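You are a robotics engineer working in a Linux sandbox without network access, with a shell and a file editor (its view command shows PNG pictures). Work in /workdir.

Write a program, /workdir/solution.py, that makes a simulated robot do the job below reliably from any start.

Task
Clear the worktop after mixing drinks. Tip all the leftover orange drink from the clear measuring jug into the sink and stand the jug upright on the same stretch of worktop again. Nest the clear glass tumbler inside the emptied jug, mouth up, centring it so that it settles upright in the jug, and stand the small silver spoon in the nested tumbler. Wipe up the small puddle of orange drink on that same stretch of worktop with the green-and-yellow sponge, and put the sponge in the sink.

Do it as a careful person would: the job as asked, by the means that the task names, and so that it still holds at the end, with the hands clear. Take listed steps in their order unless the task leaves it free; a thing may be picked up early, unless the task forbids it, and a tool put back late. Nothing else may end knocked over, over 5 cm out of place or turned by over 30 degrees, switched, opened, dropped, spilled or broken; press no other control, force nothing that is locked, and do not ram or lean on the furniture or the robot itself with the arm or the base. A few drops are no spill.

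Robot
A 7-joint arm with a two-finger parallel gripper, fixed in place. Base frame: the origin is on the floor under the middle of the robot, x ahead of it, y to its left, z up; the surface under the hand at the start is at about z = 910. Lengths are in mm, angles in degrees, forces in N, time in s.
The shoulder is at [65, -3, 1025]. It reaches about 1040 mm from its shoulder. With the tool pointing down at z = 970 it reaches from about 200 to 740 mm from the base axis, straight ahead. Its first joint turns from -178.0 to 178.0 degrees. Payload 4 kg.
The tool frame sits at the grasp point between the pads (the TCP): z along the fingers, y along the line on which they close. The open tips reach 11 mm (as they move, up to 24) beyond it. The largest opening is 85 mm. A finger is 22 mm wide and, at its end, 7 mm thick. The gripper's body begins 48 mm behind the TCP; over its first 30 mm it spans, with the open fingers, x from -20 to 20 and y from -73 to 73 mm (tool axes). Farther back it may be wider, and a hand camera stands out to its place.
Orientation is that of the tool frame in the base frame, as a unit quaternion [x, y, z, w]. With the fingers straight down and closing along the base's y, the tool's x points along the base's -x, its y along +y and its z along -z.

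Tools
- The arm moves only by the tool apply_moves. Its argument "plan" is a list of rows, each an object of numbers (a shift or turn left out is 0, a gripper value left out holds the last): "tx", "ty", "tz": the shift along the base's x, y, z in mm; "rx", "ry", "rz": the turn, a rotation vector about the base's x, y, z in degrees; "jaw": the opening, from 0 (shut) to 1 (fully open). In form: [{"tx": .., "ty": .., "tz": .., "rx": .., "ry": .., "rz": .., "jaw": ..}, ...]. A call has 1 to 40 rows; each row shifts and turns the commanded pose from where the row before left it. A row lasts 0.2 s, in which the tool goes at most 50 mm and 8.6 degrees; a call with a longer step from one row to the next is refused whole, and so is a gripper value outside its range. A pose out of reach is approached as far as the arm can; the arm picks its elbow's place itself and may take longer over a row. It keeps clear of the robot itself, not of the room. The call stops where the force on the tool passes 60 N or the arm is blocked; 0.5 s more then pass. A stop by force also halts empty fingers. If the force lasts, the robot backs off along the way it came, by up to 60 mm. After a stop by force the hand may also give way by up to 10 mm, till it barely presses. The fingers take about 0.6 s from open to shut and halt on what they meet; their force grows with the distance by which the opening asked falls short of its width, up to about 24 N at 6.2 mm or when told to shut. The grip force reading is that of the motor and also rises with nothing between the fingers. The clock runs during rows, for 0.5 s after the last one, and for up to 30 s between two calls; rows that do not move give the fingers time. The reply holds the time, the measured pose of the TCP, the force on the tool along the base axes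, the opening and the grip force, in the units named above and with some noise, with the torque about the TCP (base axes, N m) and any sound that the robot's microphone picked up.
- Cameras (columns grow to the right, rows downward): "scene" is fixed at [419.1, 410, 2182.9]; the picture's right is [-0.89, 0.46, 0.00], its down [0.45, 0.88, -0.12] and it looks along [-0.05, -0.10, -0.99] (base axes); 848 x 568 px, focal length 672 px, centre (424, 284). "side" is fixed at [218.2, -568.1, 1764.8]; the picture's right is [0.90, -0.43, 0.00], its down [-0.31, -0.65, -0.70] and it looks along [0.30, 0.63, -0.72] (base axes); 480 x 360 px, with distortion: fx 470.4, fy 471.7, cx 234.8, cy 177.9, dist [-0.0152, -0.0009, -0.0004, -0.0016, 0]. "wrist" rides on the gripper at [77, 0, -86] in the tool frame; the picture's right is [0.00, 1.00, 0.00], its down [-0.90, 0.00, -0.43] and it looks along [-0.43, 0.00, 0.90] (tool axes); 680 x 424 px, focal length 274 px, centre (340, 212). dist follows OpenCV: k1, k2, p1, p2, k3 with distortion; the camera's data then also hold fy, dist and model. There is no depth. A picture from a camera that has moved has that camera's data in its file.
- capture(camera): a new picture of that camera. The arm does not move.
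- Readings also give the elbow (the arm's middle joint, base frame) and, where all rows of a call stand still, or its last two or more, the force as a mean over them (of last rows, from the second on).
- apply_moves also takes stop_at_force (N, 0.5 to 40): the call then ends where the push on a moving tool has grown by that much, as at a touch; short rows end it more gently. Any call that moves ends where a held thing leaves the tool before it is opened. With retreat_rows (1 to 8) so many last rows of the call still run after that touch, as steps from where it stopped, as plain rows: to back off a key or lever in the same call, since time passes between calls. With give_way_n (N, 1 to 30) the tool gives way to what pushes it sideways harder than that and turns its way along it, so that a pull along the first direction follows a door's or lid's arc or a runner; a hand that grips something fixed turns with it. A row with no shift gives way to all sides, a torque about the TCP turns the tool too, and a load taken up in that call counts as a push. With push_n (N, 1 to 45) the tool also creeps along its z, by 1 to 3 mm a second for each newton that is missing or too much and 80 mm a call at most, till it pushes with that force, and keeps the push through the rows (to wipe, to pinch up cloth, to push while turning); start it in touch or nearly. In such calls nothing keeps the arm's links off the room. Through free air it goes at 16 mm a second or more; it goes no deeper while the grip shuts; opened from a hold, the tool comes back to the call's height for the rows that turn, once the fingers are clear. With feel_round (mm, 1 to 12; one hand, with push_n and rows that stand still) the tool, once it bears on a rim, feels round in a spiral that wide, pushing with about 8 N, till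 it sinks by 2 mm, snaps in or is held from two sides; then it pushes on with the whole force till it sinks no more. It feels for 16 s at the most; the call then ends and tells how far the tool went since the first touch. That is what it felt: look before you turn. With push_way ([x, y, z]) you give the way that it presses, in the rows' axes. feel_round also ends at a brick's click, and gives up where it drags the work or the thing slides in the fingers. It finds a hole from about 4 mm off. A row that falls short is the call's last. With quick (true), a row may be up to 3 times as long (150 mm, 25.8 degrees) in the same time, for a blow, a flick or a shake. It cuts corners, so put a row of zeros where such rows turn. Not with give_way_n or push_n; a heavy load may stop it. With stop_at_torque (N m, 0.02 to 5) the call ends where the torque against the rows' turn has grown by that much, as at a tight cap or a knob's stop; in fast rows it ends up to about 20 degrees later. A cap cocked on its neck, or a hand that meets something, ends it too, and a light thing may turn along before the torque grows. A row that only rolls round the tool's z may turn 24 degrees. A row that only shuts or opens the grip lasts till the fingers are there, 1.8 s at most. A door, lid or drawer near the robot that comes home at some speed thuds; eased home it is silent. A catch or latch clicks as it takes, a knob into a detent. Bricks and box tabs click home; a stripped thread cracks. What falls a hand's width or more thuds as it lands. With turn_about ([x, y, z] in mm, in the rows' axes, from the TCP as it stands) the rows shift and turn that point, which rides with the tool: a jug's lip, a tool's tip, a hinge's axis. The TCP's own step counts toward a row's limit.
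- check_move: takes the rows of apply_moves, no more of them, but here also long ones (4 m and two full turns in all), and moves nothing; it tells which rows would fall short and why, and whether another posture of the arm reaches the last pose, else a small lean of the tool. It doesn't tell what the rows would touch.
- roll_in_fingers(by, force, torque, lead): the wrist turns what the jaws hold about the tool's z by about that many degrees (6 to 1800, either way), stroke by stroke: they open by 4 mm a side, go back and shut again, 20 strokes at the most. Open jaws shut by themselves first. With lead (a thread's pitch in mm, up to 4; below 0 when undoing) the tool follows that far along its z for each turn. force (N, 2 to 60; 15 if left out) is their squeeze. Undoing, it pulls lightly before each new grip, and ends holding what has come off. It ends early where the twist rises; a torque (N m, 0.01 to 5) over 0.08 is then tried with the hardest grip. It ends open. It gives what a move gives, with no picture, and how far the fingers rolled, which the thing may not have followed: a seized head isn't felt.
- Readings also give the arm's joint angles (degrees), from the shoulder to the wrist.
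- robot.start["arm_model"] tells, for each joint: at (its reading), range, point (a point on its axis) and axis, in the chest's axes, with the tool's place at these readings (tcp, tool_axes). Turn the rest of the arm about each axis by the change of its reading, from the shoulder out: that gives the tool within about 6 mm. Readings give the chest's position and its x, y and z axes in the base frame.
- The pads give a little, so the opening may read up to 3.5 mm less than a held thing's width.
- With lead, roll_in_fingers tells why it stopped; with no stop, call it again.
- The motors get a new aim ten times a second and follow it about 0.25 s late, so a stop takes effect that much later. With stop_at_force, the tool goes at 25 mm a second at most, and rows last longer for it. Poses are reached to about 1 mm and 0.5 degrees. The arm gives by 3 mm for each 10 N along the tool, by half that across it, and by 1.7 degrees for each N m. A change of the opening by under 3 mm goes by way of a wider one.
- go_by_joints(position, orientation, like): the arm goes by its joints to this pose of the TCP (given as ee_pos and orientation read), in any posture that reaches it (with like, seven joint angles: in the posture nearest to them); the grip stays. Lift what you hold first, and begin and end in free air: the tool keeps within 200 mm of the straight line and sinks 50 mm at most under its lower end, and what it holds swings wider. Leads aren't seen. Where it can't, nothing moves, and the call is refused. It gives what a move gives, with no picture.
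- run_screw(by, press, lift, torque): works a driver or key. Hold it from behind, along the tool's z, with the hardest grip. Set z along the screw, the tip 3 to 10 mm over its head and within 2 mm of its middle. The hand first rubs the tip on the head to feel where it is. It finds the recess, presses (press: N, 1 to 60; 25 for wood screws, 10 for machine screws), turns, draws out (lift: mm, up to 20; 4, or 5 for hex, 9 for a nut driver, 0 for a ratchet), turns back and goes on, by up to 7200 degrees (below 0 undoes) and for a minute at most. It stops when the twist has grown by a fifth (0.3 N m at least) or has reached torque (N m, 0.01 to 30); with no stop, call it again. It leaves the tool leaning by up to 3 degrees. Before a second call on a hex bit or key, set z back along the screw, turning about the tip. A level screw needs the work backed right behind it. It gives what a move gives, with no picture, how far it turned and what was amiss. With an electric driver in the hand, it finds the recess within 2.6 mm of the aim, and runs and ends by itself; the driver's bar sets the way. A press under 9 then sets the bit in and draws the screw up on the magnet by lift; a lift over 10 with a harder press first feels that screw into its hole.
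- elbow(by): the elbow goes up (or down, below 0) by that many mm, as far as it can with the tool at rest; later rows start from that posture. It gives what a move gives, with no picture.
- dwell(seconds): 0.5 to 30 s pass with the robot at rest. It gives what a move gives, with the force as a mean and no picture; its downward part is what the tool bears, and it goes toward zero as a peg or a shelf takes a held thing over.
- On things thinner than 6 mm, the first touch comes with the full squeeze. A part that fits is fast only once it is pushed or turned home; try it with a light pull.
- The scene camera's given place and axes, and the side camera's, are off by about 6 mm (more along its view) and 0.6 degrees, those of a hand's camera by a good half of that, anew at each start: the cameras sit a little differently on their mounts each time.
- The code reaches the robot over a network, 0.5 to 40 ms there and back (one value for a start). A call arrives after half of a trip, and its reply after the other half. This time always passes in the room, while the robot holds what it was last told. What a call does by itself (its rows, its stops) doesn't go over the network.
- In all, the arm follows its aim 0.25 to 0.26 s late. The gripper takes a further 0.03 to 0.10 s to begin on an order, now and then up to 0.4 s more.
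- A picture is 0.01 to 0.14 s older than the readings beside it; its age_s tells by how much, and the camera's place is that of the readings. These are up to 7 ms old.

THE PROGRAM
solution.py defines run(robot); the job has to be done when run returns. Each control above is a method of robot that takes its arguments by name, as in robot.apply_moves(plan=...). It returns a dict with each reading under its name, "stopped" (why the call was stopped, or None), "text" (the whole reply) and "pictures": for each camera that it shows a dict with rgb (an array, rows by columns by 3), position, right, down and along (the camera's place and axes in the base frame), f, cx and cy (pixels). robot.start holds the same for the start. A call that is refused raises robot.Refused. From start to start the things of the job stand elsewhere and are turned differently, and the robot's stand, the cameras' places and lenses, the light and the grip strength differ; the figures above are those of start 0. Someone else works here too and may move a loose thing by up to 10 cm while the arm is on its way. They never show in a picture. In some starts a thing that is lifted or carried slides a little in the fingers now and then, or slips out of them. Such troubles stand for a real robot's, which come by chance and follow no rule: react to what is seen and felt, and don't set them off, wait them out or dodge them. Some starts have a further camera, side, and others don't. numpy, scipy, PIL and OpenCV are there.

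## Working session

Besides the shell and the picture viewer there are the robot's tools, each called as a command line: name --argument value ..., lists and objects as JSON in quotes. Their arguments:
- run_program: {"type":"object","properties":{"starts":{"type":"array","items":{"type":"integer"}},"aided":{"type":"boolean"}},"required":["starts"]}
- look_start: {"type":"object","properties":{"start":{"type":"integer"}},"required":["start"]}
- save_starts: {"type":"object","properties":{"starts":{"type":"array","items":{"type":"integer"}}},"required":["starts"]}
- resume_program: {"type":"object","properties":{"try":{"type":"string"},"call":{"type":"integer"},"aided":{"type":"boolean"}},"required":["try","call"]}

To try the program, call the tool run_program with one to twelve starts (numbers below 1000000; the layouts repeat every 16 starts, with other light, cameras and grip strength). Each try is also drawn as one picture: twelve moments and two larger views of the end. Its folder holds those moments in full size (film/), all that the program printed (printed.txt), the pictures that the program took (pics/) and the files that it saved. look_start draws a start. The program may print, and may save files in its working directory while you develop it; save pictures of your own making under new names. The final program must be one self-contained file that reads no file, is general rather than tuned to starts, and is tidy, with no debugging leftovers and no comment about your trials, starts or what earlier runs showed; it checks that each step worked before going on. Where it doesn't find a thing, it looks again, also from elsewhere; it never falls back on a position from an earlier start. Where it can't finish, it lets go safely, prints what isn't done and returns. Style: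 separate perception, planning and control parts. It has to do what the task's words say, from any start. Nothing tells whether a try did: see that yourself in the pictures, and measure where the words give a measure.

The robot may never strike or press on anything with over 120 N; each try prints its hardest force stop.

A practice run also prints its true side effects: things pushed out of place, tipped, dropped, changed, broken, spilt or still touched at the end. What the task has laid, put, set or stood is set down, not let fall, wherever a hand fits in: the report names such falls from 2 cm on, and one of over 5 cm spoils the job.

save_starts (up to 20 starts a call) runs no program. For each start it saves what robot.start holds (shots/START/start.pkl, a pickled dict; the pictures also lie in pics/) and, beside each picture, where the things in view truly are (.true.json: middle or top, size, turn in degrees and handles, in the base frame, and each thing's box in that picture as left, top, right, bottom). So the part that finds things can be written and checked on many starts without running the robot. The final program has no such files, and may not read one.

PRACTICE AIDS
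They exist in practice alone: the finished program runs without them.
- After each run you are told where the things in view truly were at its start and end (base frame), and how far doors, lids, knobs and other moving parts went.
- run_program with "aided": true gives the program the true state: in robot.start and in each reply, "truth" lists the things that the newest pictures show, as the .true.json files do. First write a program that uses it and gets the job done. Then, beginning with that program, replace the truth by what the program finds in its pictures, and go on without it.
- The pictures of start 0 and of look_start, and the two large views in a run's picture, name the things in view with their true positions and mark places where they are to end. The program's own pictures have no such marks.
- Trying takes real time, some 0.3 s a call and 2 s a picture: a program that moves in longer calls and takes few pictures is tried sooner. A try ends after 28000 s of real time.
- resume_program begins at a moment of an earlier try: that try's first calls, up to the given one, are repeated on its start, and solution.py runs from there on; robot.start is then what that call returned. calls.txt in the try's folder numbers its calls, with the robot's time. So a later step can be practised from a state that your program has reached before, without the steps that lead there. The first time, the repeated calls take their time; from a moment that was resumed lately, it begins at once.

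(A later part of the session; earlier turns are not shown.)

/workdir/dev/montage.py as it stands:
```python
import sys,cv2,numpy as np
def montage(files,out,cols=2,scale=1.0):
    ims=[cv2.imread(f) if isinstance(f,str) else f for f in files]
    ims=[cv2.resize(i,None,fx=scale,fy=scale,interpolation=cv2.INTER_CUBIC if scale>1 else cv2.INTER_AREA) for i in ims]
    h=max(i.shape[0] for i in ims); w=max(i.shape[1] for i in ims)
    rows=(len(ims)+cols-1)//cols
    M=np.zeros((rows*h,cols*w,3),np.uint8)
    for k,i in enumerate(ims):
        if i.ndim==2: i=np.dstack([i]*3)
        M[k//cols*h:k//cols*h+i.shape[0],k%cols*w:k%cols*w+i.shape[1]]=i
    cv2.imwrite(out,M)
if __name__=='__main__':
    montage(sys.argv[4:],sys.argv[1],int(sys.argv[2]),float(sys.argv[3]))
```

```bash
cd /workdir && cat src/c1_views.py src/c2_worktop.py
```

```text
# =============================================================================================
# Perception
# =============================================================================================

def blur(image, sigma):
    return cv2.GaussianBlur(image, (0, 0), sigma)


def blur_where(image, where, sigma):
    """A blur that takes in only the pixels `where`."""
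    weight = where.astype(np.float32)
    if image.ndim == 3:
        return blur(image * weight[..., None], sigma) / (blur(weight, sigma)[..., None] + 1e-4)
    return blur(image * weight, sigma) / (blur(weight, sigma) + 1e-4)


def shrink(mask, pixels):
    disc = cv2.getStructuringElement(cv2.MORPH_ELLIPSE, (2 * pixels + 1,) * 2)
    return cv2.erode(mask.astype(np.uint8), disc, borderValue=0) > 0


def sample(image, pixels, outside=np.nan):
    """The image at pixels of any leading shape."""
    flat = np.asarray(pixels, np.float32).reshape(-1, pixels.shape[-2], 2)
    parts = [cv2.remap(image, flat[first:first + 30000], None, cv2.INTER_LINEAR, borderValue=(outside,) * 4)
             for first in range(0, len(flat), 30000)]
    return np.concatenate(parts).reshape(pixels.shape[:-1] + image.shape[2:])


def climb(score, start, steps, about=np.eye(4), reach=2, rounds=3, shrinking=2.5):
    """The pose near `start` that scores best, and its score. `steps` are the first strides along
    and about the pose's own axes; those that are 0 stay as they are."""
    strides = np.array(list(itertools.product(*[np.arange(-reach, reach + 1) * step if step else [0.0] for step in steps])))
    for _ in range(rounds):
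        poses = start @ pose(strides[:, :3], turn(strides[:, 3:]))
        scores = score(poses @ about)
        start, strides = poses[np.argmax(scores)], strides / shrinking
    return start @ about, float(scores.max())


@dataclass
class Grid:
    """A level raster: columns run along a frame's x, rows along its y."""
    frame: np.ndarray
    xs: np.ndarray
    ys: np.ndarray

    @classmethod
    def over(cls, frame, x_range, y_range, cell):
        return cls(frame, np.arange(*x_range, cell), np.arange(*y_range, cell))

    @classmethod
    def around(cls, centre, half, cell):
        return cls.over(pose(at_height(centre, 0)), (-half, half + cell / 2), (-half, half + cell / 2), cell)

    @property
    def cell(self):
        return self.xs[1] - self.xs[0]

    def place(self, column, row, z):
        column, row = np.broadcast_arrays(column, row)
        points = apply(self.frame, np.stack([self.xs[0] + column * self.cell, self.ys[0] + row * self.cell,
                                             0.0 * row], -1))
        points[..., 2] = z
        return points

    def index(self, points):
        """Column and row, not rounded."""
        return (apply(inverse(self.frame), points)[..., :2] - [self.xs[0], self.ys[0]]) / self.cell

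    def points(self, z):
        return self.place(np.arange(len(self.xs)), np.arange(len(self.ys))[:, None], z)


class View:
    """One picture and its camera. `fix` corrects the camera's given place, in its own frame.
    The hand camera's views are told the gripper's opening, and leave the fingers out."""

    def __init__(self, picture, opening=None, fix=np.eye(4)):
        self.rgb = np.asarray(picture["rgb"], np.float32)
        self.given = pose(picture["position"], np.stack([picture[k] for k in ("right", "down", "along")], 1))
        self.focal, self.centre = picture["f"], np.array([picture["cx"], picture["cy"]]) - 0.5
        self.opening = opening
        self.correct(fix)

    def correct(self, fix):
        self.fix, self.camera = fix, self.given @ fix
        self.clear = np.ones(self.rgb.shape[:2], np.uint8)
        if self.opening is not None:
            tip, half = fingertip(min(self.opening, FULLY_OPEN)), self.opening / 2
            parts = [(11, [(half, tip), (half + 8, tip), (half, tip - 40), (half + 9, tip - 40)]),
                     (19, [(half, tip - 42), (half + 10, tip - 42), (half - 4, tip - 55), (8, -72), (40, -72)]),
                     (12, [(half, tip - 40), (half + 31, tip - 45), (70, -72), (30, -72)]),
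                     (21, [(0, -50), (20, -50), (0, -72), (20, -72)])]
            tool = self.given @ inverse(pose(CAMERA_ON_TOOL) @ spin(y=-CAMERA_PITCH) @ spin(z=90.0))
            for (width, outline), side in itertools.product(parts, (-1, 1)):
                self.hide(apply(tool, [(x, side * y, z) for y, z in outline for x in (-width, width)]))

    def hide(self, corners, margin=9):
        """Leaves out the part of the picture that a convex body covers."""
        hull = cv2.convexHull(self.project(corners).astype(np.int32))
        cv2.fillConvexPoly(self.clear, hull, 0)
        cv2.polylines(self.clear, [hull], True, 0, 2 * margin)

    def without(self, corners):
        view = copy(self)
        view.clear = self.clear.copy()
        if (apply(inverse(self.camera), corners)[:, 2] > 5.0).all():
            view.hide(corners, 2)
        return view

    @property
    def place(self):
        return self.camera[:3, 3]

    def project(self, points):
        local = apply(inverse(self.camera), points)
        depth = local[..., 2:]
        return np.where(depth > 5.0, self.centre + self.focal * local[..., :2] / np.maximum(depth, 5.0), -1e3)

    def lift(self, pixels, z, fix=None):
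        """Where the rays through these pixels meet the level z."""
        camera = self.camera if fix is None else self.given @ fix
        flat = (np.asarray(pixels, float) - self.centre) / self.focal
        rays = flat @ camera[:3, :2].T + camera[:3, 2]
        return camera[:3, 3] + rays * (z - camera[2, 3]) / rays[..., 2:]

    def flatten(self, grid, z, steepest=62.0):
        """The picture as it would lie on the level z, and where it can be trusted."""
        points = grid.points(z)
        pixels = self.project(points).astype(np.float32)
        pixels_per_cell = grid.cell * self.focal / max(self.place[2] - z, 80.0)
        image = blur(self.rgb, 0.35 * pixels_per_cell) if pixels_per_cell > 1.5 else self.rgb
        flat = cv2.remap(image, pixels, None, cv2.INTER_LINEAR, borderMode=cv2.BORDER_REPLICATE)
        seen = cv2.remap(self.clear, pixels, None, cv2.INTER_NEAREST) > 0
        return flat, seen & (unit(self.place - points)[..., 2] > np.cos(np.radians(steepest)))


def log_grey(rgb):
    return np.log(rgb.mean(-1) + 12.0)


def grain(flat, seen, fine=0.7, coarse=6.0):
    """The stone's speckle, free of shading and exposure."""
    grey = log_grey(flat)
    return np.where(seen, blur_where(grey, seen, fine) - blur_where(grey, seen, coarse), 0).astype(np.float32)


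def summit(scores):
    """Column, row and value of the highest score, to a fraction of a cell."""
    row, column = np.unravel_index(np.argmax(scores), scores.shape)

    def refine(line, k):
        if not 0 < k < len(line) - 1:
            return float(k)
        return k + 0.5 * (line[k - 1] - line[k + 1]) / min(line[k - 1] - 2 * line[k] + line[k + 1], -1e-9)

    return refine(scores[row], column), refine(scores[:, column], row), float(scores[row, column])


def match_speckle(a, b, grid, z, reach, size=18):
    """Pixels of two views that show the same patches of the worktop, at most `reach` mm apart."""
    layers = []
    for view in (a, b):
        flat, seen = view.flatten(grid, z, steepest=55.0)
        layers += [grain(flat, seen), seen]
    grain_a, seen_a, grain_b, seen_b = layers
    slack = int(np.ceil(reach / grid.cell))
    edge, pairs = size + slack, []
    for row in range(edge, len(grid.ys) - edge, 2 * size):
        for column in range(edge, len(grid.xs) - edge, 2 * size):
            inner = np.s_[row - size:row + size + 1, column - size:column + size + 1]
            outer = np.s_[row - edge:row + edge + 1, column - edge:column + edge + 1]
            if seen_a[inner].all() and seen_b[outer].mean() > 0.9 and grain_a[inner].std() > 0.07:
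                x, y, likeness = summit(cv2.matchTemplate(grain_b[outer], grain_a[inner], cv2.TM_CCOEFF_NORMED))
                if likeness > 0.55 and max(abs(x - slack), abs(y - slack)) < slack - 0.5:
                    pairs.append((column, row, column + x - slack, row + y - slack))
    pairs = np.reshape(pairs, (-1, 4))
    return a.project(grid.place(*pairs.T[:2], z)), b.project(grid.place(*pairs.T[2:], z))


def small_move(x):
    return pose(x[:3], turn(x[3:6]))


def calibrate_wrist(views, kitchen):
    """The error of the hand camera's mount, and the worktop's height: those that make the stone's
    speckle lie in the same place in all the views."""
    grid = Grid.over(kitchen, (SINK_PLATE[1], FAR_END), (FRONT_EDGE, BACK_WALL), 1.4)
    x = np.zeros(7)
    for reach in (26.0, 4.0):
        matches = [(a, b, *match_speckle(a, b, grid, kitchen[2, 3] + x[6], reach))
                   for a, b in itertools.combinations(views, 2)]

        def misfit(x):
            fix, z = small_move(x), kitchen[2, 3] + x[6]
            gaps = [(a.lift(pa, z, fix) - b.lift(pb, z, fix))[:, :2].ravel() for a, b, pa, pb in matches]
            return np.concatenate(gaps + [0.3 * x / [4, 4, 4, 0.5, 0.5, 0.5, 2]])

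        for scale in (3.0, 0.4):
            x = optimize.least_squares(misfit, x, loss="cauchy", f_scale=scale).x
        for view in views:
            view.correct(small_move(x))
    DEBUG('wrist', x.round(2), len(misfit(x)) // 2, np.median(np.abs(misfit(x))).round(2))
    return small_move(x), kitchen[2, 3] + x[6]


def calibrate_scene(scene, views, kitchen):
    """The error of the fixed camera's place, from the calibrated hand camera's views."""
    grid, z = Grid.over(kitchen, (SINK_PLATE[1], FAR_END), (FRONT_EDGE, BACK_WALL), 2.2), kitchen[2, 3]
    x = np.zeros(6)
    for reach in (45.0, 7.0):
        matches = [(view, *match_speckle(view, scene, grid, z, reach, size=14)) for view in views]
        places = np.concatenate([view.lift(pixels, z) for view, pixels, _ in matches])
        pixels = np.concatenate([pixels for _, _, pixels in matches])

        def misfit(x):
            gaps = (scene.lift(pixels, z, small_move(x)) - places)[:, :2].ravel()
            return np.concatenate([gaps, 0.5 * x / [6, 6, 12, 0.6, 0.6, 0.6]])

        for scale in (10.0, 0.8):
            x = optimize.least_squares(misfit, x, loss="cauchy", f_scale=scale).x
        scene.correct(small_move(x))
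    DEBUG('scene', x.round(2), len(places), np.median(np.abs(misfit(x))).round(2))
    return scene.fix


def stone(flat, seen, cell):
    """From -1 to 1: how much each spot of a flattened picture looks like the speckled stone."""
    speckle = np.abs(grain(flat, seen, 0.6, 7.0 / cell))
    speckle = cv2.medianBlur(np.clip(speckle * 800.0, 0, 255).astype(np.uint8), 2 * int(7.0 / cell) + 1) / 800.0
    return np.where(seen, np.clip((speckle - 0.05) / 0.025, -1.0, 1.0), 0.0).astype(np.float32)


def on_stone(kitchen, points, margin=0.0):
    """Which points are over the stone, at least `margin` from its edges and from the sink."""
    x, y, _ = np.moveaxis(apply(inverse(kitchen), points), -1, 0)
    left, right, front, back = SINK_PLATE
    inside = np.minimum(FAR_END - x, np.minimum(y - FRONT_EDGE, BACK_WALL - y))
    off_sink = np.maximum(np.maximum(left - x, x - right), np.maximum(front - y, y - back))
    return np.minimum(inside, off_sink) > margin


def find_kitchen(views):
    """The kitchen frame, from where the views show stone; None if no such worktop is in them."""
    grid = Grid.around((0.0, 0.0), 1500.0, 2.5)
    look = sum(stone(*view.flatten(grid, WORKTOP_Z), grid.cell) for view in views).clip(-1, 1)
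    coarse = cv2.resize(look[:-1, :-1], None, fx=0.2, fy=0.2, interpolation=cv2.INTER_AREA)
    window = Grid.around((0.0, 0.0), 825.0, 12.5).points(0.0)
    padded, found = np.pad(coarse, len(window) // 2), []
    for yaw in np.arange(0.0, 360.0, 3.0):
        kitchen = spin(z=yaw) @ shift(x=-350.0)
        near = (np.abs(apply(spin(z=-yaw), window)) < [720.0, 380.0, 1.0]).all(-1)
        plan = (near * (2.0 * on_stone(kitchen, window) - 1.0)).astype(np.float32)
        column, row, score = summit(cv2.matchTemplate(padded, plan, cv2.TM_CCORR))
        found.append((score / near.sum(), pose(grid.place(5 * column + 2, 5 * row + 2, WORKTOP_Z)) @ kitchen))
    score, kitchen = max(found, key=lambda pair: pair[0])
    DEBUG('kitchen', round(score, 2))
    return align_kitchen(views, kitchen) if score > 0.35 else None


def align_kitchen(views, kitchen):
    """Moves the kitchen frame till the worktop's and the sink's edges lie on those in the views."""
    left, right, front, back = SINK_PLATE
    edges = [((left, FRONT_EDGE), (FAR_END, FRONT_EDGE)), ((FAR_END, FRONT_EDGE), (FAR_END, BACK_WALL)),
             ((FAR_END, BACK_WALL), (right, BACK_WALL)), ((right, back), (right, front)), ((right, front), (left, front))]
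    points, inward = [], []
    for a, b in edges:
        line = np.linspace((*a, 0.0), (*b, 0.0), int(np.hypot(*np.subtract(b, a)) / 6.0))[4:-4]
        points.append(line)
        inward.append(np.broadcast_to(np.cross(UP, unit(line[-1] - line[0])), line.shape))
    points, inward = np.concatenate(points), np.concatenate(inward)
    grid = Grid.over(kitchen, (left - 60.0, FAR_END + 60.0), (FRONT_EDGE - 60.0, BACK_WALL + 60.0), 2.0)
    layers = [view.flatten(grid, kitchen[2, 3]) for view in views]
    for width in (16.0, 6.0, 2.5):
        greys = [np.where(shrink(seen, 3), blur(log_grey(flat), 0.5 * width / grid.cell), np.nan) for flat, seen in layers]

        def contrast(kitchens):
            sides = [grid.index(apply(kitchens, points + side * width * inward)) for side in (-1, 1)]
            return sum(np.nansum(np.clip(sample(grey, sides[0]) - sample(grey, sides[1]), 0.0, 0.6), -1) for grey in greys)

        kitchen = climb(contrast, kitchen @ shift(x=350.0), [width / 2, width / 2, 0, 0, 0, width / 12], about=shift(x=-350.0))[0]
    return kitchen


def opened(mask, pixels):
    """The parts of a mask that a disc of this radius fits into."""
    disc = cv2.getStructuringElement(cv2.MORPH_ELLIPSE, (2 * pixels + 1,) * 2)
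    return cv2.morphologyEx(mask.astype(np.uint8), cv2.MORPH_OPEN, disc) > 0


def grown(mask, pixels):
    return ~shrink(np.pad(~mask, pixels, constant_values=True), pixels)[pixels:-pixels, pixels:-pixels]


def stone_colour(view, kitchen):
    grid = Grid.over(kitchen, (SINK_PLATE[1], FAR_END), (FRONT_EDGE, BACK_WALL), 3.0)
    flat, seen = view.flatten(grid, kitchen[2, 3])
    return np.median(np.log(blur(flat, 0.7)[seen] + 8.0), 0) if seen.any() else np.zeros(3)


def tints(flat, colour):
    """How much brighter, redder and yellower a flattened view is than the stone of that colour."""
    red, green, blue = np.moveaxis(np.log(blur(flat, 1.0) + 8.0) - colour, -1, 0)
    return (red + green + blue) / 3.0, red - green, 0.5 * (red + green) - blue


def footprints(things, grid, margin):
    """The cells under the job's own things."""
    points, under = grid.points(0.0)[..., :2], False
    for name, posts in POSTS.items():
        if getattr(things, name) is not None:
            for x, radius, _ in posts:
                under |= np.linalg.norm(points - apply(getattr(things, name), [x, 0, 0])[:2], axis=-1) < radius + margin
    return under


def hull(name, place):
    """Corners of a convex body round a thing."""
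    ring = heading(np.arange(0, 360, 30.0))
    return apply(place, np.concatenate([[x, 0, z] + radius * ring for x, radius, top in POSTS[name] for z in (0, top)]))


def circles(mask):
    """A few circles (column, row, radius) that cover a mask closely."""
    labels, count = ndimage.label(mask)
    for label in range(1, count + 1):
        cells = np.argwhere(labels == label)[:, ::-1].astype(np.float32)
        along = cells @ np.linalg.svd(cells - cells.mean(0), full_matrices=False)[2][0]
        length = np.ptp(along) + 1.0
        pieces = max(1, int(length / max(len(cells) / length, 12.0)))
        piece = ((along - along.min()) / length * pieces).astype(int)
        for k in np.unique(piece):
            centre, radius = cv2.minEnclosingCircle(cells[piece == k])
            yield *centre, radius


def find_bystanders(views, things):
    """Posts that cover whatever else stands on the worktop, carved level by level from all the views."""
    grid = Grid.over(things.kitchen, (SINK_PLATE[1], FAR_END), (FRONT_EDGE, BACK_WALL), 2.0)
    views = [view.without(hull("jug", things.jug)) for view in views]
    colours = [stone_colour(view, things.kitchen) for view in views]
    allowed, posts = on_stone(things.kitchen, grid.points(0.0), 10.0) & ~footprints(things, grid, 8.0), []
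    for height in (7.0, *np.arange(30.0, 200.0, 20.0)):
        white = wooden = seeing = 0
        for view, colour in zip(views, colours):
            flat, seen = view.flatten(grid, things.level + height)
            bright, red, _ = tints(flat, colour)
            wood = seen & (red > 0.06) & (bright > 0.0)
            white, wooden, seeing = white + (seen & (bright > 0.5) & ~wood), wooden + wood, seeing + seen
        if posts:
            mask = opened(allowed & (seeing > 1) & (white == seeing), 1)
        else:
            # Glare is white in a view or two, but not in three.
            mask = opened(allowed & ((white > np.maximum(0.7 * seeing, 2)) | (wooden > 0.6 * seeing)), 1)
            labels, _ = ndimage.label(mask)
            mask &= (np.bincount(labels.ravel()) * grid.cell ** 2 > 500.0)[labels]
        if not mask.any():
            break
        posts += [(*grid.place(column, row, 0.0)[:2], radius * grid.cell + 2.0, height + 16.0)
                  for column, row, radius in circles(mask)]
        allowed = grown(mask, 1)
    return posts


def wetness(views, things, grid):
    """How strongly the drink's yellow tints each cell of the stone; NaN where no view shows it."""
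    layers = []
    for view in views:
        flat, seen = view.flatten(grid, things.level)
        bright, red, yellow = tints(flat, stone_colour(view, things.kitchen))
        layers.append(np.where(seen & (bright < 0.8), yellow - 1.3 * np.maximum(red, 0.0), np.nan))
    layers = np.sort(layers, 0)
    count = np.isfinite(layers).sum(0)
    return np.take_along_axis(layers, np.maximum(count - 1, 0)[None] // 2, 0)[0]


def find_puddle(views, things):
    """The puddle's pose and radius, or None."""
    grid = Grid.over(things.kitchen, (SINK_PLATE[1], FAR_END), (FRONT_EDGE, BACK_WALL), 2.0)
    points = grid.points(things.level)
    free = on_stone(things.kitchen, points, 4.0) & ~footprints(things, grid, 8.0)
    for x, y, radius, _ in things.bystanders:
        free &= np.hypot(points[..., 0] - x, points[..., 1] - y) > radius + 8.0
    wet = np.where(free, np.nan_to_num(wetness(views, things, grid)), 0.0).astype(np.float32)
    column, row, strength = summit(blur(np.minimum(wet, 0.25), 6.0))
    DEBUG('puddle', round(strength, 3))
    if strength < 0.06:
        return None
    labels, _ = ndimage.label(opened(blur(wet, 1.5) > 0.4 * strength, 2))
    rows, columns = np.nonzero(labels == labels[round(row), round(column)])
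    (column, row), radius = cv2.minEnclosingCircle(np.column_stack([columns, rows]).astype(np.float32))
    return pose(grid.place(column, row, things.level)), radius * grid.cell
```

```bash
cd /workdir && cat src/c3_outlines.py src/c4_checks.py dev/p14.py dev/lib.py
```

```text
def lines(flat, seen, cell):
    """Thin bright lines: their strength, and its parts along twice their direction."""
    grey = blur_where(log_grey(flat), seen, 1.1 / cell)
    xx, xy, yy = (-cv2.Sobel(grey, cv2.CV_32F, *order, ksize=3) for order in ((2, 0), (1, 1), (0, 2)))
    return levelled(np.dstack([0.5 * (xx + yy), xx - yy, 2 * xy]), seen, cell, 0.02)


def streaks(flat, seen, cell):
    """Fine lines, bright or dark, in the channels of `lines`."""
    x, y = (cv2.Sobel(blur(log_grey(flat), 0.6), cv2.CV_32F, *order, ksize=3) for order in ((1, 0), (0, 1)))
    xx, xy, yy = (blur(product, 0.8 / cell) for product in (x * x, x * y, y * y))
    return np.dstack([0.0 * x, xx - yy, 2 * xy]) * (shrink(seen, 2) / (xx + yy + 0.02))[..., None]


def glass_rim(flat, seen, cell):
    """Dark lines, with glints on them or not."""
    return 0.75 * streaks(flat, seen, cell) - 0.8 * lines(flat, seen, cell)


def edges(image, seen, cell):
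    """Steps up to something brighter."""
    smooth = blur_where(image, seen, 1.1 / cell)
    return levelled(np.dstack([cv2.Sobel(smooth, cv2.CV_32F, *order, ksize=3) for order in ((1, 0), (0, 1))]),
                    seen, cell, 0.1)


def levelled(cue, seen, cell, floor):
    """Evens a cue out, so that glare counts no more than a faint but clear line."""
    power = (cue ** 2).sum(-1)
    scale = np.sqrt(0.5 * power + 0.5 * blur_where(power, seen, 5.0 / cell) + floor ** 2)
    return cue * (shrink(seen, 2) / scale)[..., None]


def greenness(flat):
    return np.log(flat[..., 1] + 8.0) - np.log(np.maximum(flat[..., 0], flat[..., 2]) + 8.0)


def silver_edges(flat, seen, cell):
    """Steps up to something bright that is not wood."""
    green = greenness(blur(flat, 1.2 / cell))
    wood = opened(green < np.median(green[seen]) - 0.08, round(3.0 / cell)) if seen.any() else seen
    return edges(np.log(flat[..., 1] + 12.0) + 2.0 * greenness(flat), seen, cell) * ~grown(wood, round(5.0 / cell))[..., None]


@dataclass
class Outline:
    """A closed curve on a thing, the cue by which it shows, and the turns to try it in."""
    points: np.ndarray
    cue: callable
    yaws: np.ndarray


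def resampled(corners, spacing=2.0):
    corners = np.concatenate([corners, corners[:1]])
    run = np.concatenate([[0.0], np.cumsum(np.linalg.norm(np.diff(corners, axis=0), axis=1))])
    marks = np.linspace(0.0, run[-1], int(run[-1] / spacing), endpoint=False)
    return np.column_stack([np.interp(marks, run, column) for column in corners.T])


def mirrored(half):
    half = np.array(half, float)
    return resampled(np.concatenate([half, half[::-1][1:-1] * [1, -1, 1]]))


def rim(height, angles, radii):
    around = np.arange(0.0, 181.0, 2.0)
    return mirrored(np.interp(around, angles, radii)[:, None] * heading(around) + height * UP)


OUTLINES = {
    "jug": Outline(rim(JUG_HEIGHT - 0.5, [0, 4, 8, 12, 16, 20, 24, 28, 36, 45],
                       [70.7, 69.4, 66.9, 64.7, 62.9, 61.6, 60.5, 59.7, 59.1, 58.8]),
                   lines, np.arange(0.0, 360.0, 12.0)),
    "tumbler": Outline(rim(TUMBLER_HEIGHT - 0.5, [0], [38.4]), glass_rim, np.zeros(1)),
    "spoon": Outline(mirrored([(94.5, 0, 13), (93, 6, 13), (88, 12, 13), (80, 16.5, 13), (71, 19, 13), (62, 19.7, 13),
                               (53, 18.5, 13), (45, 15, 13), (39, 9.5, 13), (35, 4.5, 13), (27, 3.5, 13.5),
                               (0, 3.8, 11.5), (-26, 4.6, 7.5), (-57, 5.6, 4), (-89, 6, 2), (-93, 4, 2), (-94.5, 0, 2)]),
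                     silver_edges, np.arange(0.0, 360.0, 3.0)),
    "sponge": Outline(mirrored(np.array([(1, 0, 1), (1, 0.85, 1), (0.9, 1, 1), (-0.9, 1, 1), (-1, 0.85, 1), (-1, 0, 1)])
                               * SPONGE_SIZE * [0.5, 0.5, 1.0]),
                      lambda flat, *rest: edges(np.clip(greenness(flat), 0.05, 0.4) * 2.0, *rest),
                      np.arange(0.0, 180.0, 6.0))}

# What shows of a thing in the fingers: outline, mm to a pixel, weight.
IN_HAND = {"jug": [(OUTLINES["jug"], 0.6, 1.0),
                   (Outline(rim(8.0, [0], [48.5]), lambda flat, *rest: -edges(log_grey(flat), *rest), None), 0.45, 0.5)],
           "tumbler": [(OUTLINES["tumbler"], 0.35, 1.0), (Outline(rim(TUMBLER_FLOOR, [0], [32.5]), streaks, None), 0.6, 1.0)],
           "spoon": [(Outline(OUTLINES["spoon"].points, streaks, None), 0.6, 1.0)]}


@dataclass
class Layer:
    """A cue over a raster, where the raster can be trusted, and how points in the room fall on it."""
    cue: np.ndarray
    seen: np.ndarray
    project: callable


def picture_layer(view, outline, cell):
    """The cue in the picture itself, whose pixels are about `cell` wide on the thing."""
    return Layer(outline.cue(view.rgb, view.clear > 0, cell), shrink(view.clear, 2).astype(np.float32), view.project)


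def flat_layer(view, outline, grid, z, where=True):
    flat, seen = view.flatten(grid, z)
    seen &= where

    def project(points):
        rays = points - view.place
        return grid.index(view.place + rays * (z - view.place[2]) / np.minimum(rays[..., 2:], -1.0))

    return Layer(outline.cue(flat, seen, grid.cell), shrink(seen, 2).astype(np.float32), project)


def wanted(cells, channels):
    """What a cue's channels should be along a closed curve: for edges two, for lines three."""
    along = np.roll(cells, -1, -2) - np.roll(cells, 1, -2)
    clockwise = (cells[..., 0] * along[..., 1]).sum(-1)[..., None] < 0
    y, x = np.moveaxis(along, -1, 0) * np.where(clockwise, -1.0, 1.0) / (np.linalg.norm(along, axis=-1) + 1e-6)
    return np.stack([-x, y] if channels == 2 else [0.9 + 0 * x, 0.9 * (x * x - y * y), -1.8 * x * y], -1)


def likeness(outline, layers, poses):
    """By how many standard deviations the outline matches better than by chance, in each pose."""
    points, match, seen = apply(poses, outline.points), 0.0, 0.3 * len(outline.points)
    for layer in layers:
        cells = layer.project(points).astype(np.float32)
        match = match + (sample(layer.cue, cells, 0.0) * wanted(cells, layer.cue.shape[-1])).sum((-1, -2))
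        seen = seen + sample(layer.seen, cells, 0.0).sum(-1)
    return match / np.sqrt(0.5 * seen)


def sweep(outline, layers, grid, level, count):
    """The best few poses on a level, apart from one another, out of all on the raster."""
    side = int(np.abs(outline.points[:, :2]).max() * 1.2 / grid.cell) + 1
    cue = sum(layer.cue for layer in layers) / np.sqrt(sum(layer.seen for layer in layers) + 0.3)[..., None]
    best, yaws = np.full(cue.shape[:2], -np.inf, np.float32), np.zeros(cue.shape[:2])
    cue = np.pad(cue, ((side, side), (side, side), (0, 0)))
    for yaw in outline.yaws:
        cells = apply(spin(z=yaw), outline.points)[:, :2] / grid.cell + side
        kernel = np.zeros((2 * side + 1, 2 * side + 1, cue.shape[-1]), np.float32)
        kernel[tuple(np.rint(cells).astype(int).T[::-1])] = wanted(cells, cue.shape[-1])
        scores = cv2.matchTemplate(cue, kernel, cv2.TM_CCORR)
        yaws[scores > best], best = yaw, np.maximum(scores, best)
    for _ in range(count):
        row, column = np.unravel_index(np.argmax(best), best.shape)
        yield pose(grid.place(column, row, level)) @ spin(z=yaws[row, column])
        cv2.circle(best, (int(column), int(row)), 10, -1e9, -1)


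def find(name, views, kitchen, centre, half, expected=None, raised=0.0):
    """The pose and the score of the best match for an upright thing within about `half` of a point.
    A match at the expected pose is preferred to one elsewhere that is only a little better."""
    outline, level = OUTLINES[name], kitchen[2, 3] + raised
    grid, z = Grid.around(centre, half + 60.0, 1.2), level + outline.points[:, 2].mean()
    where = on_stone(kitchen, grid.points(z), 3.0) if name == "spoon" else True
    layers = [flat_layer(view, outline, grid, z, where) for view in views]
    twist = np.ptp(outline.yaws[:2]) / 3.0

    def polish(start):
        return climb(lambda poses: likeness(outline, layers, poses), start, [1.2, 1.2, 0, 0, 0, twist])

    found, score = max(map(polish, sweep(outline, layers, grid, level, 5)), key=lambda result: result[1])
    if expected is not None:
        near, near_score = polish(pose(at_height(expected[:3, 3], level)) @ spin(z=bearing(expected[:3, 0])))
        if near_score > score - 2.5:
            return near, near_score
    return found, score


def find_in_hand(name, view, tool, grasp):
    """How a thing sits in the fingers now, which it may have slid and turned between; and the score."""
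    parts = [(outline, [picture_layer(view, outline, cell)], weight) for outline, cell, weight in IN_HAND[name]]

    def score(poses):
        slid = inverse(tool) @ poses @ grasp
        doubt = np.linalg.norm(slid[..., :3, 3] * [1, 3, 1], axis=-1) + np.linalg.norm(turn_vector(slid[..., :3, :3]), axis=-1)
        return sum(weight * likeness(outline, layers, poses) for outline, layers, weight in parts) - doubt / 25.0

    x, z, angle = combinations(np.arange(-16.0, 17.0, 2.0), np.arange(-6.0, 23.0, 2.0), np.arange(-30.0, 31.0, 2.0))
    slides = tool @ shift(x, 0.0, z) @ spin(y=angle)
    rough = score(slides @ inverse(grasp))
    starts = [tool, *slides[np.argsort(-rough)[:8]]]
    held, best = max((climb(score, start, np.ones(6), inverse(grasp), reach=1, rounds=6, shrinking=1.25)
                      for start in starts), key=lambda result: result[1])
    return inverse(held) @ tool, best


def drink_left(view, jug):
    """How much redder the jug's floor is than its walls."""
    ring = heading(np.arange(0, 360, 6.0))
    redness = np.where(view.clear > 0, -greenness(blur(view.rgb, 1.5)), np.nan)
    floor, walls = (sample(redness, view.project(apply(jug, np.concatenate([r * ring + z * UP for r, z in rings]))))
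                    for rings in ([(r, 6.0) for r in (15, 25, 33, 40)], [(53.0, 50.0), (55.0, 80.0)]))
    return np.nanpercentile(floor, 75) - np.nanmedian(walls)


def standing_spoon(views, things):
    """The score of the best match for a spoon's handle that leans out of the nested tumbler."""
    handle = Outline(OUTLINES["spoon"].points[OUTLINES["spoon"].points[:, 0] < 30.0], streaks, None)
    layers = [picture_layer(view, handle, 0.8) for view in views]
    yaw, lean, aside, roll = combinations(np.arange(0, 360, 3.0), np.arange(20.0, 36.0, 3.0), [-8.0, 0.0, 8.0], [0.0, 90.0, 180.0])
    poses = shift(z=JUG_FLOOR + TUMBLER_FLOOR) @ things.tumbler @ spin(z=yaw) @ shift(20.0, aside) \
        @ spin(y=90.0 - lean) @ spin(x=roll) @ shift(-SPOON_LENGTH / 2, 0.0, -8.0)
    return likeness(handle, layers, poses).max()


def puddle_left(views, things):
    """How much of the stone round the puddle's place is still tinted, in square mm, and where."""
    grid = Grid.around(things.puddle[:3, 3], things.puddle_radius + 70.0, 2.0)
    wet = wetness(views, things, grid)
    points = grid.points(things.level)
    stain = opened(np.nan_to_num(wet) > 0.075, 1) & on_stone(things.kitchen, points, 4.0) & ~footprints(things, grid, 8.0)
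    return points[stain], wet
from lib import *
def contours(flat,seen,cell):
    sm=np.log(blur(flat,1.1/cell)+12); out=0
    x,y=(cv2.Sobel(sm,cv2.CV_32F,*o,ksize=3) for o in((1,0),(0,1)))
    xx,xy,yy=(x*x).mean(-1),(x*y).mean(-1),(y*y).mean(-1)
    return levelled(np.dstack([0*xx,xx-yy,2*xy])/np.sqrt(xx+yy+1e-6)[...,None],seen,cell,0.05)
O=OUTLINES['spoon'].points
def fit(v,G,cell):
    lay=Layer(contours(v.rgb,v.clear>-1,cell),v.clear.astype(np.float32)*0+1,v.project)
    v2=copy(v); v2.hide=lambda c,margin=1,v2=v2:View.hide(v2,c,1); v2.correct(v.fix); m=(v2.clear>0).astype(np.float32); lay.cue*=m[...,None]; lay.seen=m
    out=Outline(O,None,None); piv=shift(z=fingertip(11)-4)
    def score(poses):
        cells=lay.project(apply(poses,O)).astype(np.float32); w=np.where((O[:,0]>33)|(O[:,0]<-88),1.0,0.25)
        return ((sample(lay.cue,cells,0.)*wanted(cells,3)).sum(-1)*w).sum(-1)/np.sqrt(0.5*((sample(lay.seen,cells,0.)*w*w).sum(-1)+10))
    x,ang,y,yaw=combinations(np.arange(-12,13,1.5),np.arange(-30,31,1.5),[-1,0,1.],[-1.5,-0.5,0.5,1.5])
    P=v.tool@piv@shift(0,y)@spin(y=ang)@spin(z=yaw)@inverse(piv)@inverse(G)@shift(x=x); s=score(P); k=np.argmax(s); z=(abs(x)<2)&(abs(ang)<2)
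    return 'x%.0f a%.0f s%.1f s0 %.1f'%(x[k],ang[k],s[k],s[z].max())
for r in ('start16','start20','start24','start31'):
    R=load(r)
    for v in R.V:
        if v.tag=='near spoon': P=truth(v,'spoon')
        if v.tag=='gripped spoon': G=inverse(P)@v.tool
        if v.tag in('gripped spoon','lifted spoon','spoon over','spoon low'):
            piv=shift(z=fingertip(11)-4)
            print(r,v.tag,'side',G[0,0].round(),'|',fit(v,G,0.8),'| off by 12:',fit(v,G@piv@spin(y=12)@inverse(piv),0.8))
import sys,pickle,glob,time,os,json
sys.path.insert(0,'/workdir/dev')
from montage import montage
def DEBUG(*a): print('   #',*a)
for _f in sorted(glob.glob('/workdir/src/[a-e]*.py')): exec(compile(open(_f).read(),_f,'exec'))
np.set_printoptions(precision=1,suppress=True,linewidth=170)
def things(rep): return {a['name']:a for a in rep.get('truth') or []}
def trueK(T):
    sk=T['sink bowl inside']; return pose(at_height(sk['top'],910))@spin(z=sk['yaw'])
def loadlog(d):
    L=pickle.load(open(glob.glob(f'/workdir/runs/{d}*/log.pkl')[0],'rb')); w=85; V=[]; T={}
    for i,(*_,r) in enumerate(L):
        w=r.get('grip_width',w); T={**T,**things(r)}
        for c,p in r.get('pictures',{}).items():
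            if c=='side': continue
            v=View(p,min(w,85) if c=='wrist' else None); v.T=T; v.call=i; v.opening=w; V.append(v)
    return L,V
def u8(x): return np.clip(x,0,255).astype(np.uint8)
def bgr(x): return u8(x)[::-1,:,::-1]
def true_things(T,z=910.):
    K=trueK(T); th=Things(K)
    def P(n,dy=0): t=T[n]; return pose(at_height(t['centre'],z))@spin(z=t['yaw']+dy)
    th.jug=P('measuring jug',180)@shift(14); th.tumbler=P('tumbler'); th.spoon=P('spoon')
    c=np.array(T['sponge']['corners']); e=[c[1]-c[0],c[2]-c[1]]; e=max(e,key=lambda a:np.hypot(*a[:2]))
    th.sponge=pose(at_height(T['sponge']['centre'],z))@spin(z=bearing(e))
    th.puddle=K@shift(392,-160); th.puddle_radius=30.
    th.bystanders=[(*apply(K,[893,48,0])[:2],r,h) for r,h in((60,25),(38,60),(12,127))]+[(*apply(K,[x,212,0])[:2],14 if x<790 else 28,18) for x in range(580,880,35)]
    return th
def loadshot(i):
    s=pickle.load(open(f'/workdir/shots/{i}/start.pkl','rb')); T={}
    for f in glob.glob(f'/workdir/shots/{i}/pics/*.true.json'):
        for t in json.load(open(f))['things']: T.setdefault(t['name'],t)
    return s,T
class Rec: pass
def load(run,recal=False):
    d=sorted(glob.glob(f'/workdir/runs/*{run}/log.pkl'))[-1]; L=pickle.load(open(d,'rb')); R=Rec(); R.L=L; R.V=[]; R.S=[]; R.name=run; w=85; T={}; tool=None
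    for i,(n,k,r) in enumerate(L):
        w=r.get('grip_width',w); T={**T,**things(r)}
        if 'ee_pos' in r: tool=pose(r['ee_pos'],Rotation.from_quat(r['orientation']).as_matrix())
        for c,p in r.get('pictures',{}).items():
            if c=='side': continue
            v=View(p,min(w,85) if c=='wrist' else None); v.T=T; v.call=i; v.tag=k.get('tag',''); v.tool=tool; v.pic=p; v.run=run
            (R.V if c=='wrist' else R.S).append(v)
    R.tag=lambda *ts:[v for v in R.V if v.tag in ts]
    R.survey=R.tag('survey')[:6]; c='/tmp/cal_'+d.split('/')[-2]+'.pkl'
    if recal or not os.path.exists(c):
        K=find_kitchen([R.S[0]]); fix,z=calibrate_wrist(R.survey,K); K[2,3]=z; K=align_kitchen(R.survey,K); sf=calibrate_scene(R.S[min(1,len(R.S)-1)],R.survey,K)
        pickle.dump((K,fix,sf),open(c,'wb'))
    R.K,R.fix,R.sfix=pickle.load(open(c,'rb'))
    for v in R.V: v.correct(R.fix)
    for v in R.S: v.correct(R.sfix)
    return R
RUNS=['start%d'%n for n in (16,17,20,22,24,31)]
def show(ims,name,cols=3,scale=1.0): montage([np.ascontiguousarray(u8(i)[...,::-1]) if i.ndim==3 else cv2.cvtColor(u8(i),cv2.COLOR_GRAY2BGR) for i in ims],f'/workdir/view/{name}.png',cols,scale)
def draw(v,pts,im=None,col=(0,255,255)):
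    im=np.ascontiguousarray(u8(v.rgb)) if im is None else im
    for p in v.project(pts).reshape(-1,2):
        if 0<=p[0]<im.shape[1]-1 and 0<=p[1]<im.shape[0]-1: im[int(round(p[1])),int(round(p[0]))]=col
    return im
def truth(v,name):
    n={'jug':'measuring jug'}.get(name,name); t=v.T[n]; c=np.array(t['centre'],float)
    if name=='sponge':
        k=np.array(t['corners']); e=max([k[1]-k[0],k[2]-k[1]],key=lambda a:np.hypot(*a[:2])); return pose(at_height(c,910))@spin(z=bearing(e))
    p=pose(at_height(c,910))@spin(z=t.get('yaw',0))
    return p@spin(z=180)@shift(14.6) if name=='jug' else p
def err(p,t,name):
    e=inverse(t)@p; a=bearing(e[:3,0]); a=0 if name=='tumbler' else wrap(2*a)/2 if name=='sponge' else a
    return '(%.1f %.1f %.1f°)'%(e[0,3],e[1,3],a)
```

```bash
cd /workdir && cat src/d_planning.py src/e_control.py
```

```text
# =============================================================================================
# Planning
# =============================================================================================

class Kinematics:
    """The arm's joints, from the model that the robot gives. Leading shapes broadcast."""

    def __init__(self, start):
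        model = start["arm_model"]
        chest = pose(start["chest position"], np.array(start["chest axes"]).T)
        self.axes = unit(np.array(model["axis"]) @ chest[:3, :3].T)
        self.points = apply(chest, model["point"])
        self.given = np.array(model["at"])
        self.low, self.high = np.array(model["range"]).T
        self.tool = pose(apply(chest, model["tcp"]), Rotation.from_quat(start["orientation"]).as_matrix())
        _, points, tool = self.frames(np.zeros(7))
        self.shoulder = at_height(points[0], points[1, 2])
        self.upper, self.fore, self.hand = np.diff([*points[[1, 3, 5], 2], tool[2, 3]])

    def frames(self, q):
        """The joints' axes, a point on each, and the tool's pose."""
        turns = turn((q - self.given)[..., None] * self.axes)
        links = pose(self.points - np.einsum("...ij,...j->...i", turns, self.points), turns)
        chain, axes, points = np.eye(4), [], []
        for j in range(7):
            chain = chain @ links[..., j, :, :]
            axes.append(chain[..., :3, :3] @ self.axes[j])
            points.append(chain[..., :3, :3] @ self.points[j] + chain[..., :3, 3])
        return np.stack(axes, -2), np.stack(points, -2), chain @ self.tool

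    def track(self, q, goal, rounds=2):
        """The posture that the arm slides into from q when its tool is led to a nearby pose."""
        for _ in range(rounds):
            axes, points, tool = self.frames(q)
            error = np.concatenate([(goal[..., :3, 3] - tool[..., :3, 3]) / 300.0, np.radians(
                turn_vector(goal[..., :3, :3] @ np.swapaxes(tool[..., :3, :3], -1, -2)))], -1)
            jacobian = np.concatenate([np.cross(axes, tool[..., None, :3, 3] - points) / 300.0, axes], -1)
            normal = np.swapaxes(jacobian, -1, -2) @ jacobian + 1e-3 * np.eye(6)
            q = q + np.degrees((jacobian @ np.linalg.solve(normal, error[..., None]))[..., 0])
        return q

    def elbow_up(self, goal):
        """The posture for a pose with the elbow straight up, and how far the pose is within reach."""
        wrist = goal[..., :3, 3] - self.hand * goal[..., :3, 2] - self.shoulder
        span = np.linalg.norm(wrist, axis=-1)
        bend = np.arccos(np.clip((span ** 2 - self.upper ** 2 - self.fore ** 2) / (2 * self.upper * self.fore),
                                 -0.99, 0.99))
        lean = np.arccos(wrist[..., 2] / span) \
            - np.arctan2(self.fore * np.sin(bend), self.upper + self.fore * np.cos(bend))
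        forearm = spin(z=bearing(wrist)) @ spin(y=np.degrees(lean + bend))
        r = (inverse(forearm) @ goal @ spin(z=180.0))[..., :3, :3]
        q = np.stack([np.radians(bearing(wrist)), lean, 0 * lean, bend, -np.arctan2(r[..., 1, 2], r[..., 0, 2]),
                      np.arccos(np.clip(r[..., 2, 2], -1, 1)), -np.arctan2(r[..., 2, 1], -r[..., 2, 0])], -1)
        q = np.degrees(q)
        flipped = np.abs(q[..., 4]) > 135.0
        q[..., 4:] = np.where(flipped[..., None], wrap(q[..., 4:] * [1, -1, 1] + [180, 0, 180]), q[..., 4:])
        return q, self.upper + self.fore - span

    def ease(self, q):
        """1 or more where every joint is well off its ends and the arm off its singular postures."""
        to_ends = np.minimum(q - self.low, self.high - q)
        room = (to_ends - [5, 5, 5, 6, 6, 1, 6]) / [15, 15, 15, 16, 20, 6, 20]
        return np.minimum(room.min(-1), 0.25 + np.abs(q[..., 5]) / 20.0)


def hand_balls(opening):
    """Balls (x, y, z, radius) in the tool frame that cover the hand: its pads, and the rest."""
    tip, half = fingertip(opening), opening / 2
    pads = [(x, s * (half + 3.5), tip - back, 5.5) for x in (-6, 6) for s in (-1, 1) for back in (5, 24)]
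    rest = [ball for s in (-1, 1) for ball in (
        (0, s * (half + 18), tip - 52, 15), (0, s * 58, -75, 16), (0, s * 20, -70, 22), (62, s * 25, -152, 26))]
    rest += [(75, 0, -92, 20), (-46, 0, -105, 24), (0, 0, -105, 40), (0, 0, -150, 44), (0, 0, -200, 46),
             (0, 0, -255, 46), (0, 0, -309, 58)]
    return np.array(pads, float), np.array(rest, float)


class Room:
    """What must not be hit, in the kitchen frame: the walls, the worktop with the sink's bowl,
    and upright posts (x, y, radius, bottom, top) for the tap and the loose things."""

    def __init__(self, things, without=()):
        self.to_kitchen = inverse(things.kitchen)
        loose = [(*apply(self.to_kitchen, at_height(post, 0))[:2], post[2], 0, post[3])
                 for post in things.bystanders]
        for name, posts in POSTS.items():
            place = getattr(things, name)
            if place is not None and name not in without:
                loose += [(*apply(self.to_kitchen @ place, [x, 0, 0])[:2], radius, 0, top) for x, radius, top in posts]
        self.posts = np.array(TAP + loose, np.float32)

    def gap(self, centres, radii, worktop=True):
        """The least free distance of some balls, which are along the last axis but one."""
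        x, y, z = np.moveaxis(apply(self.to_kitchen, centres).astype(np.float32), -1, 0).copy()
        free = np.minimum(BACK_WALL - y, SIDE_WALL - x)
        if worktop:
            inset = np.minimum(SINK_HALF[0] - np.abs(x), SINK_HALF[1] - np.abs(y))
            aside = np.maximum(np.maximum(inset, FRONT_EDGE - y), 0.0)
            over = z - np.where(x < SINK_PLATE[1], 6.0, 0.0)
            free = np.minimum(free, np.where(over > 0, np.hypot(over, aside),
                                             np.where(aside > 0, np.minimum(aside, z + SINK_DEPTH), over)))
        for px, py, radius, bottom, top in self.posts:
            out, above = np.sqrt((x - px) ** 2 + (y - py) ** 2) - radius, np.maximum(z - top, bottom - z)
            free = np.minimum(free, np.sqrt(np.maximum(out, 0) ** 2 + np.maximum(above, 0) ** 2)
                              + np.minimum(np.maximum(out, above), 0))
        return (free - radii).min(-1)


class NoPlan(Exception):
    """No candidate is within reach and clear of the room."""


@dataclass
class Plan:
    path: np.ndarray            # poses of the tool
    joints: np.ndarray          # the posture at each
    badness: float
    index: int                  # which candidate it is
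    grasp: np.ndarray           # the tool's pose in the frame of the thing that it takes or holds


def combinations(*options):
    """One flat array for each option, running through all their combinations."""
    return [grid.ravel() for grid in np.meshgrid(*options, indexing="ij")]


def chain(*parts):
    """Joins single poses (candidates x 4 x 4) and runs of poses into one path for each candidate."""
    parts = [part if part.ndim == 4 else np.reshape(part, (-1, 1, 4, 4)) for part in parts]
    count = max(len(part) for part in parts)
    return np.concatenate([np.broadcast_to(part, (count,) + part.shape[1:]) for part in parts], 1)


def carry(start, position, swing, steps):
    """Poses from `start` straight to a position, turning about the vertical by `swing`, however far."""
    t = np.arange(1, steps + 1) / steps
    origin = start[..., None, :3, 3]
    return pose(origin + t[:, None] * (position[..., None, :] - origin),
                spin(z=t * np.asarray(swing)[..., None])[..., :3, :3] @ start[..., None, :3, :3])


def shortfall(value):
    """Zero along a path whose values all reach 1, and growing as they fall under it."""
    short = np.maximum(1.0 - value, 0.0) ** 2
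    return short.max(-1) + 0.5 * short.mean(-1)


class Judge:
    """Rates candidate paths by following them with the arm's model through the room."""

    def __init__(self, kinematics, room, opening, load=None, load_on_worktop=True):
        self.kinematics, self.room, self.opening = kinematics, room, opening
        self.load, self.load_on_worktop = load, load_on_worktop

    def body(self, q):
        """Balls over the hand, but for its pads, and over the arm; and the tool's poses."""
        _, points, tool = self.kinematics.frames(q)
        rest = hand_balls(self.opening)[1]
        t = np.array([0.25, 0.5, 0.75, 1.0])[:, None]
        forearm = points[..., 5:6, :] + t * (points[..., 3:4, :] - points[..., 5:6, :])
        centres = np.concatenate([apply(tool, rest[:, :3]), forearm], -2)
        return centres, np.concatenate([rest[:, 3], [50, 50, 52, 62]]), tool

    def gaps(self, q, grasp):
        """The free distances of the robot and of its load, which it holds at `grasp`."""
        centres, radii, tool = self.body(q)
        pads = hand_balls(self.opening)[0]
        robot = np.minimum(self.room.gap(centres, radii),
                           self.room.gap(apply(tool, pads[:, :3]), pads[:, 3], worktop=False) + 8.0)
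        if self.load is None:
            return robot, np.full_like(robot, 99.0)
        balls = np.array(BALLS[self.load], float)
        held = apply(tool @ inverse(grasp)[:, None], balls[:, :3])
        return robot, self.room.gap(held, balls[:, 3], worktop=not self.load_on_worktop)

    def rate(self, q, ease, grasp):
        robot, load = self.gaps(q, grasp)
        badness = shortfall(ease) + shortfall(robot / 25.0) + 0.7 * shortfall(load / 25.0)
        return np.where((ease.min(-1) > 0) & (robot.min(-1) > 2.0) & (load.min(-1) > -8.0), badness, np.inf)

    def best(self, paths, cost=0.0, start=None, grasp=np.eye(4), count=1):
        """The best few paths. The arm begins each in the posture `start`, or else elbow up."""
        kinematics = self.kinematics
        cost, grasp = np.broadcast_to(cost, len(paths)), np.broadcast_to(grasp, (len(paths), 4, 4))
        q, reach = kinematics.elbow_up(paths)
        ease = np.where(reach > 1.0, kinematics.ease(q), -1.0)
        rough = cost + shortfall(ease) + (np.abs(np.diff(q, axis=1)) > 90.0).any((1, 2))
        if start is not None:
            start = np.broadcast_to(start, (len(paths), 7))
            ease = np.minimum(ease + 0.3, 1.0)
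        keep = np.argsort(rough)[:600]
        keep = keep[ease[keep].min(-1) > 0]
        if len(keep):
            rough = cost[keep] + self.rate(q[keep], np.maximum(ease[keep], 1e-3), grasp[keep]) \
                + 0.5 * (rough - cost)[keep]
            keep = keep[np.argsort(rough)[:min(np.isfinite(rough).sum(), 60 + 2 * count)]]
        if not len(keep):
            raise NoPlan("nothing within reach")
        now = q[keep, 0] if start is None else start[keep]
        postures = []
        for goal in np.moveaxis(paths[keep], 1, 0):
            now = kinematics.track(now, goal, 4)
            postures.append(now)
        q = np.stack(postures, 1)
        missed = np.abs(kinematics.frames(q)[2] - paths[keep]).max((-1, -2)) > 1.0
        badness = cost[keep] + self.rate(q, np.where(missed, -1.0, kinematics.ease(q)), grasp[keep])
        plans = [Plan(paths[keep[k]], q[k], float(badness[k]), int(keep[k]), grasp[keep[k]])
                 for k in np.argsort(badness)[:count] if np.isfinite(badness[k])]
        if not plans:
            raise NoPlan("no clear way")
        return plans


# =============================================================================================
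# Control
# =============================================================================================

class Trouble(Exception):
    """A step did not go as planned; the job looks again and retries it."""


class Arm:
    """The robot's controls. Rows are relative, so the commanded pose is kept here as `aim`."""

    def __init__(self, robot):
        self.robot = robot
        self.reading = robot.start
        self.aim = self.pose

    @property
    def pose(self):
        return pose(self.reading["ee_pos"], Rotation.from_quat(self.reading["orientation"]).as_matrix())

    @property
    def joints(self):
        return np.array(self.reading["joint angles"])

    @property
    def opening(self):
        return self.reading["grip_width"]

    @property
    def force(self):
        return np.array(self.reading["contact_force"])

    def astray(self):
        """How far the tool is from its aim; a degree counts as 3 mm."""
        off = inverse(self.aim) @ self.pose
        return np.linalg.norm(off[:3, 3]) + 3.0 * np.linalg.norm(turn_vector(off[:3, :3]))

    @staticmethod
    def row(a, b):
        step = np.concatenate([b[:3, 3] - a[:3, 3], turn_vector(b[:3, :3] @ a[:3, :3].T)])
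        return dict(zip(("tx", "ty", "tz", "rx", "ry", "rz"), map(float, step)))

    def follow(self, path, speed=150.0, turning=35.0, touch=None, rest=2):
        """Leads the tool through the poses, then rests. Returns why it stopped early, or None."""
        stops = [self.aim]
        for goal in np.reshape(path, (-1, 4, 4)):
            step = np.array(list(self.row(stops[-1], goal).values()))
            seconds = max(np.linalg.norm(step[:3]) / speed, np.linalg.norm(step[3:]) / turning)
            stops += list(between(stops[-1], goal, max(1, int(np.ceil(seconds / 0.2 - 0.05)))))
        stops += [stops[-1]] * rest
        options = {"stop_at_force": touch} if touch else {}
        for first in range(0, len(stops) - 1, 40):
            part = stops[first:first + 41]
            self.reading = self.robot.apply_moves(plan=[self.row(a, b) for a, b in zip(part, part[1:])], **options)
            self.aim = part[-1]
            why = self.reading["stopped"] or ("the arm fell short" if self.astray() > 20.0 else None)
            if why:
                self.aim = self.pose
                return why
        return None

    def go(self, path, **how):
        """Like follow, for moves that nothing should stop."""
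        why = self.follow(path, **how)
        if why:
            raise Trouble(why)

    def feel(self, goal, force, speed=12.0):
        """Moves slowly toward a pose till something is touched. Tells whether anything was."""
        why = self.follow(goal, speed=speed, touch=force, rest=0)
        if why and "the force on the tool" not in why:
            raise Trouble(why)
        return why is not None

    def swing(self, goal, joints):
        """Goes to a pose by the joints."""
        try:
            self.reading = self.robot.go_by_joints(
                position=goal[:3, 3].tolist(), orientation=Rotation.from_matrix(goal[:3, :3]).as_quat().tolist(),
                like=joints.tolist())
        except self.robot.Refused as refusal:
            raise Trouble(refusal) from None
        self.aim = goal
        if self.reading["stopped"] or self.astray() > 20.0:
            self.aim = self.pose
            raise Trouble(self.reading["stopped"] or "the arm fell short")

    def grip(self, opening, rows=3):
        self.reading = self.robot.apply_moves(plan=[{"jaw": float(opening) / FULLY_OPEN}] * rows)
        return self.opening

    def rest(self, seconds=0.5):
        self.reading = self.robot.dwell(seconds=seconds)

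    def picture(self, camera):
        return self.robot.capture(camera=camera)["pictures"][camera]
```

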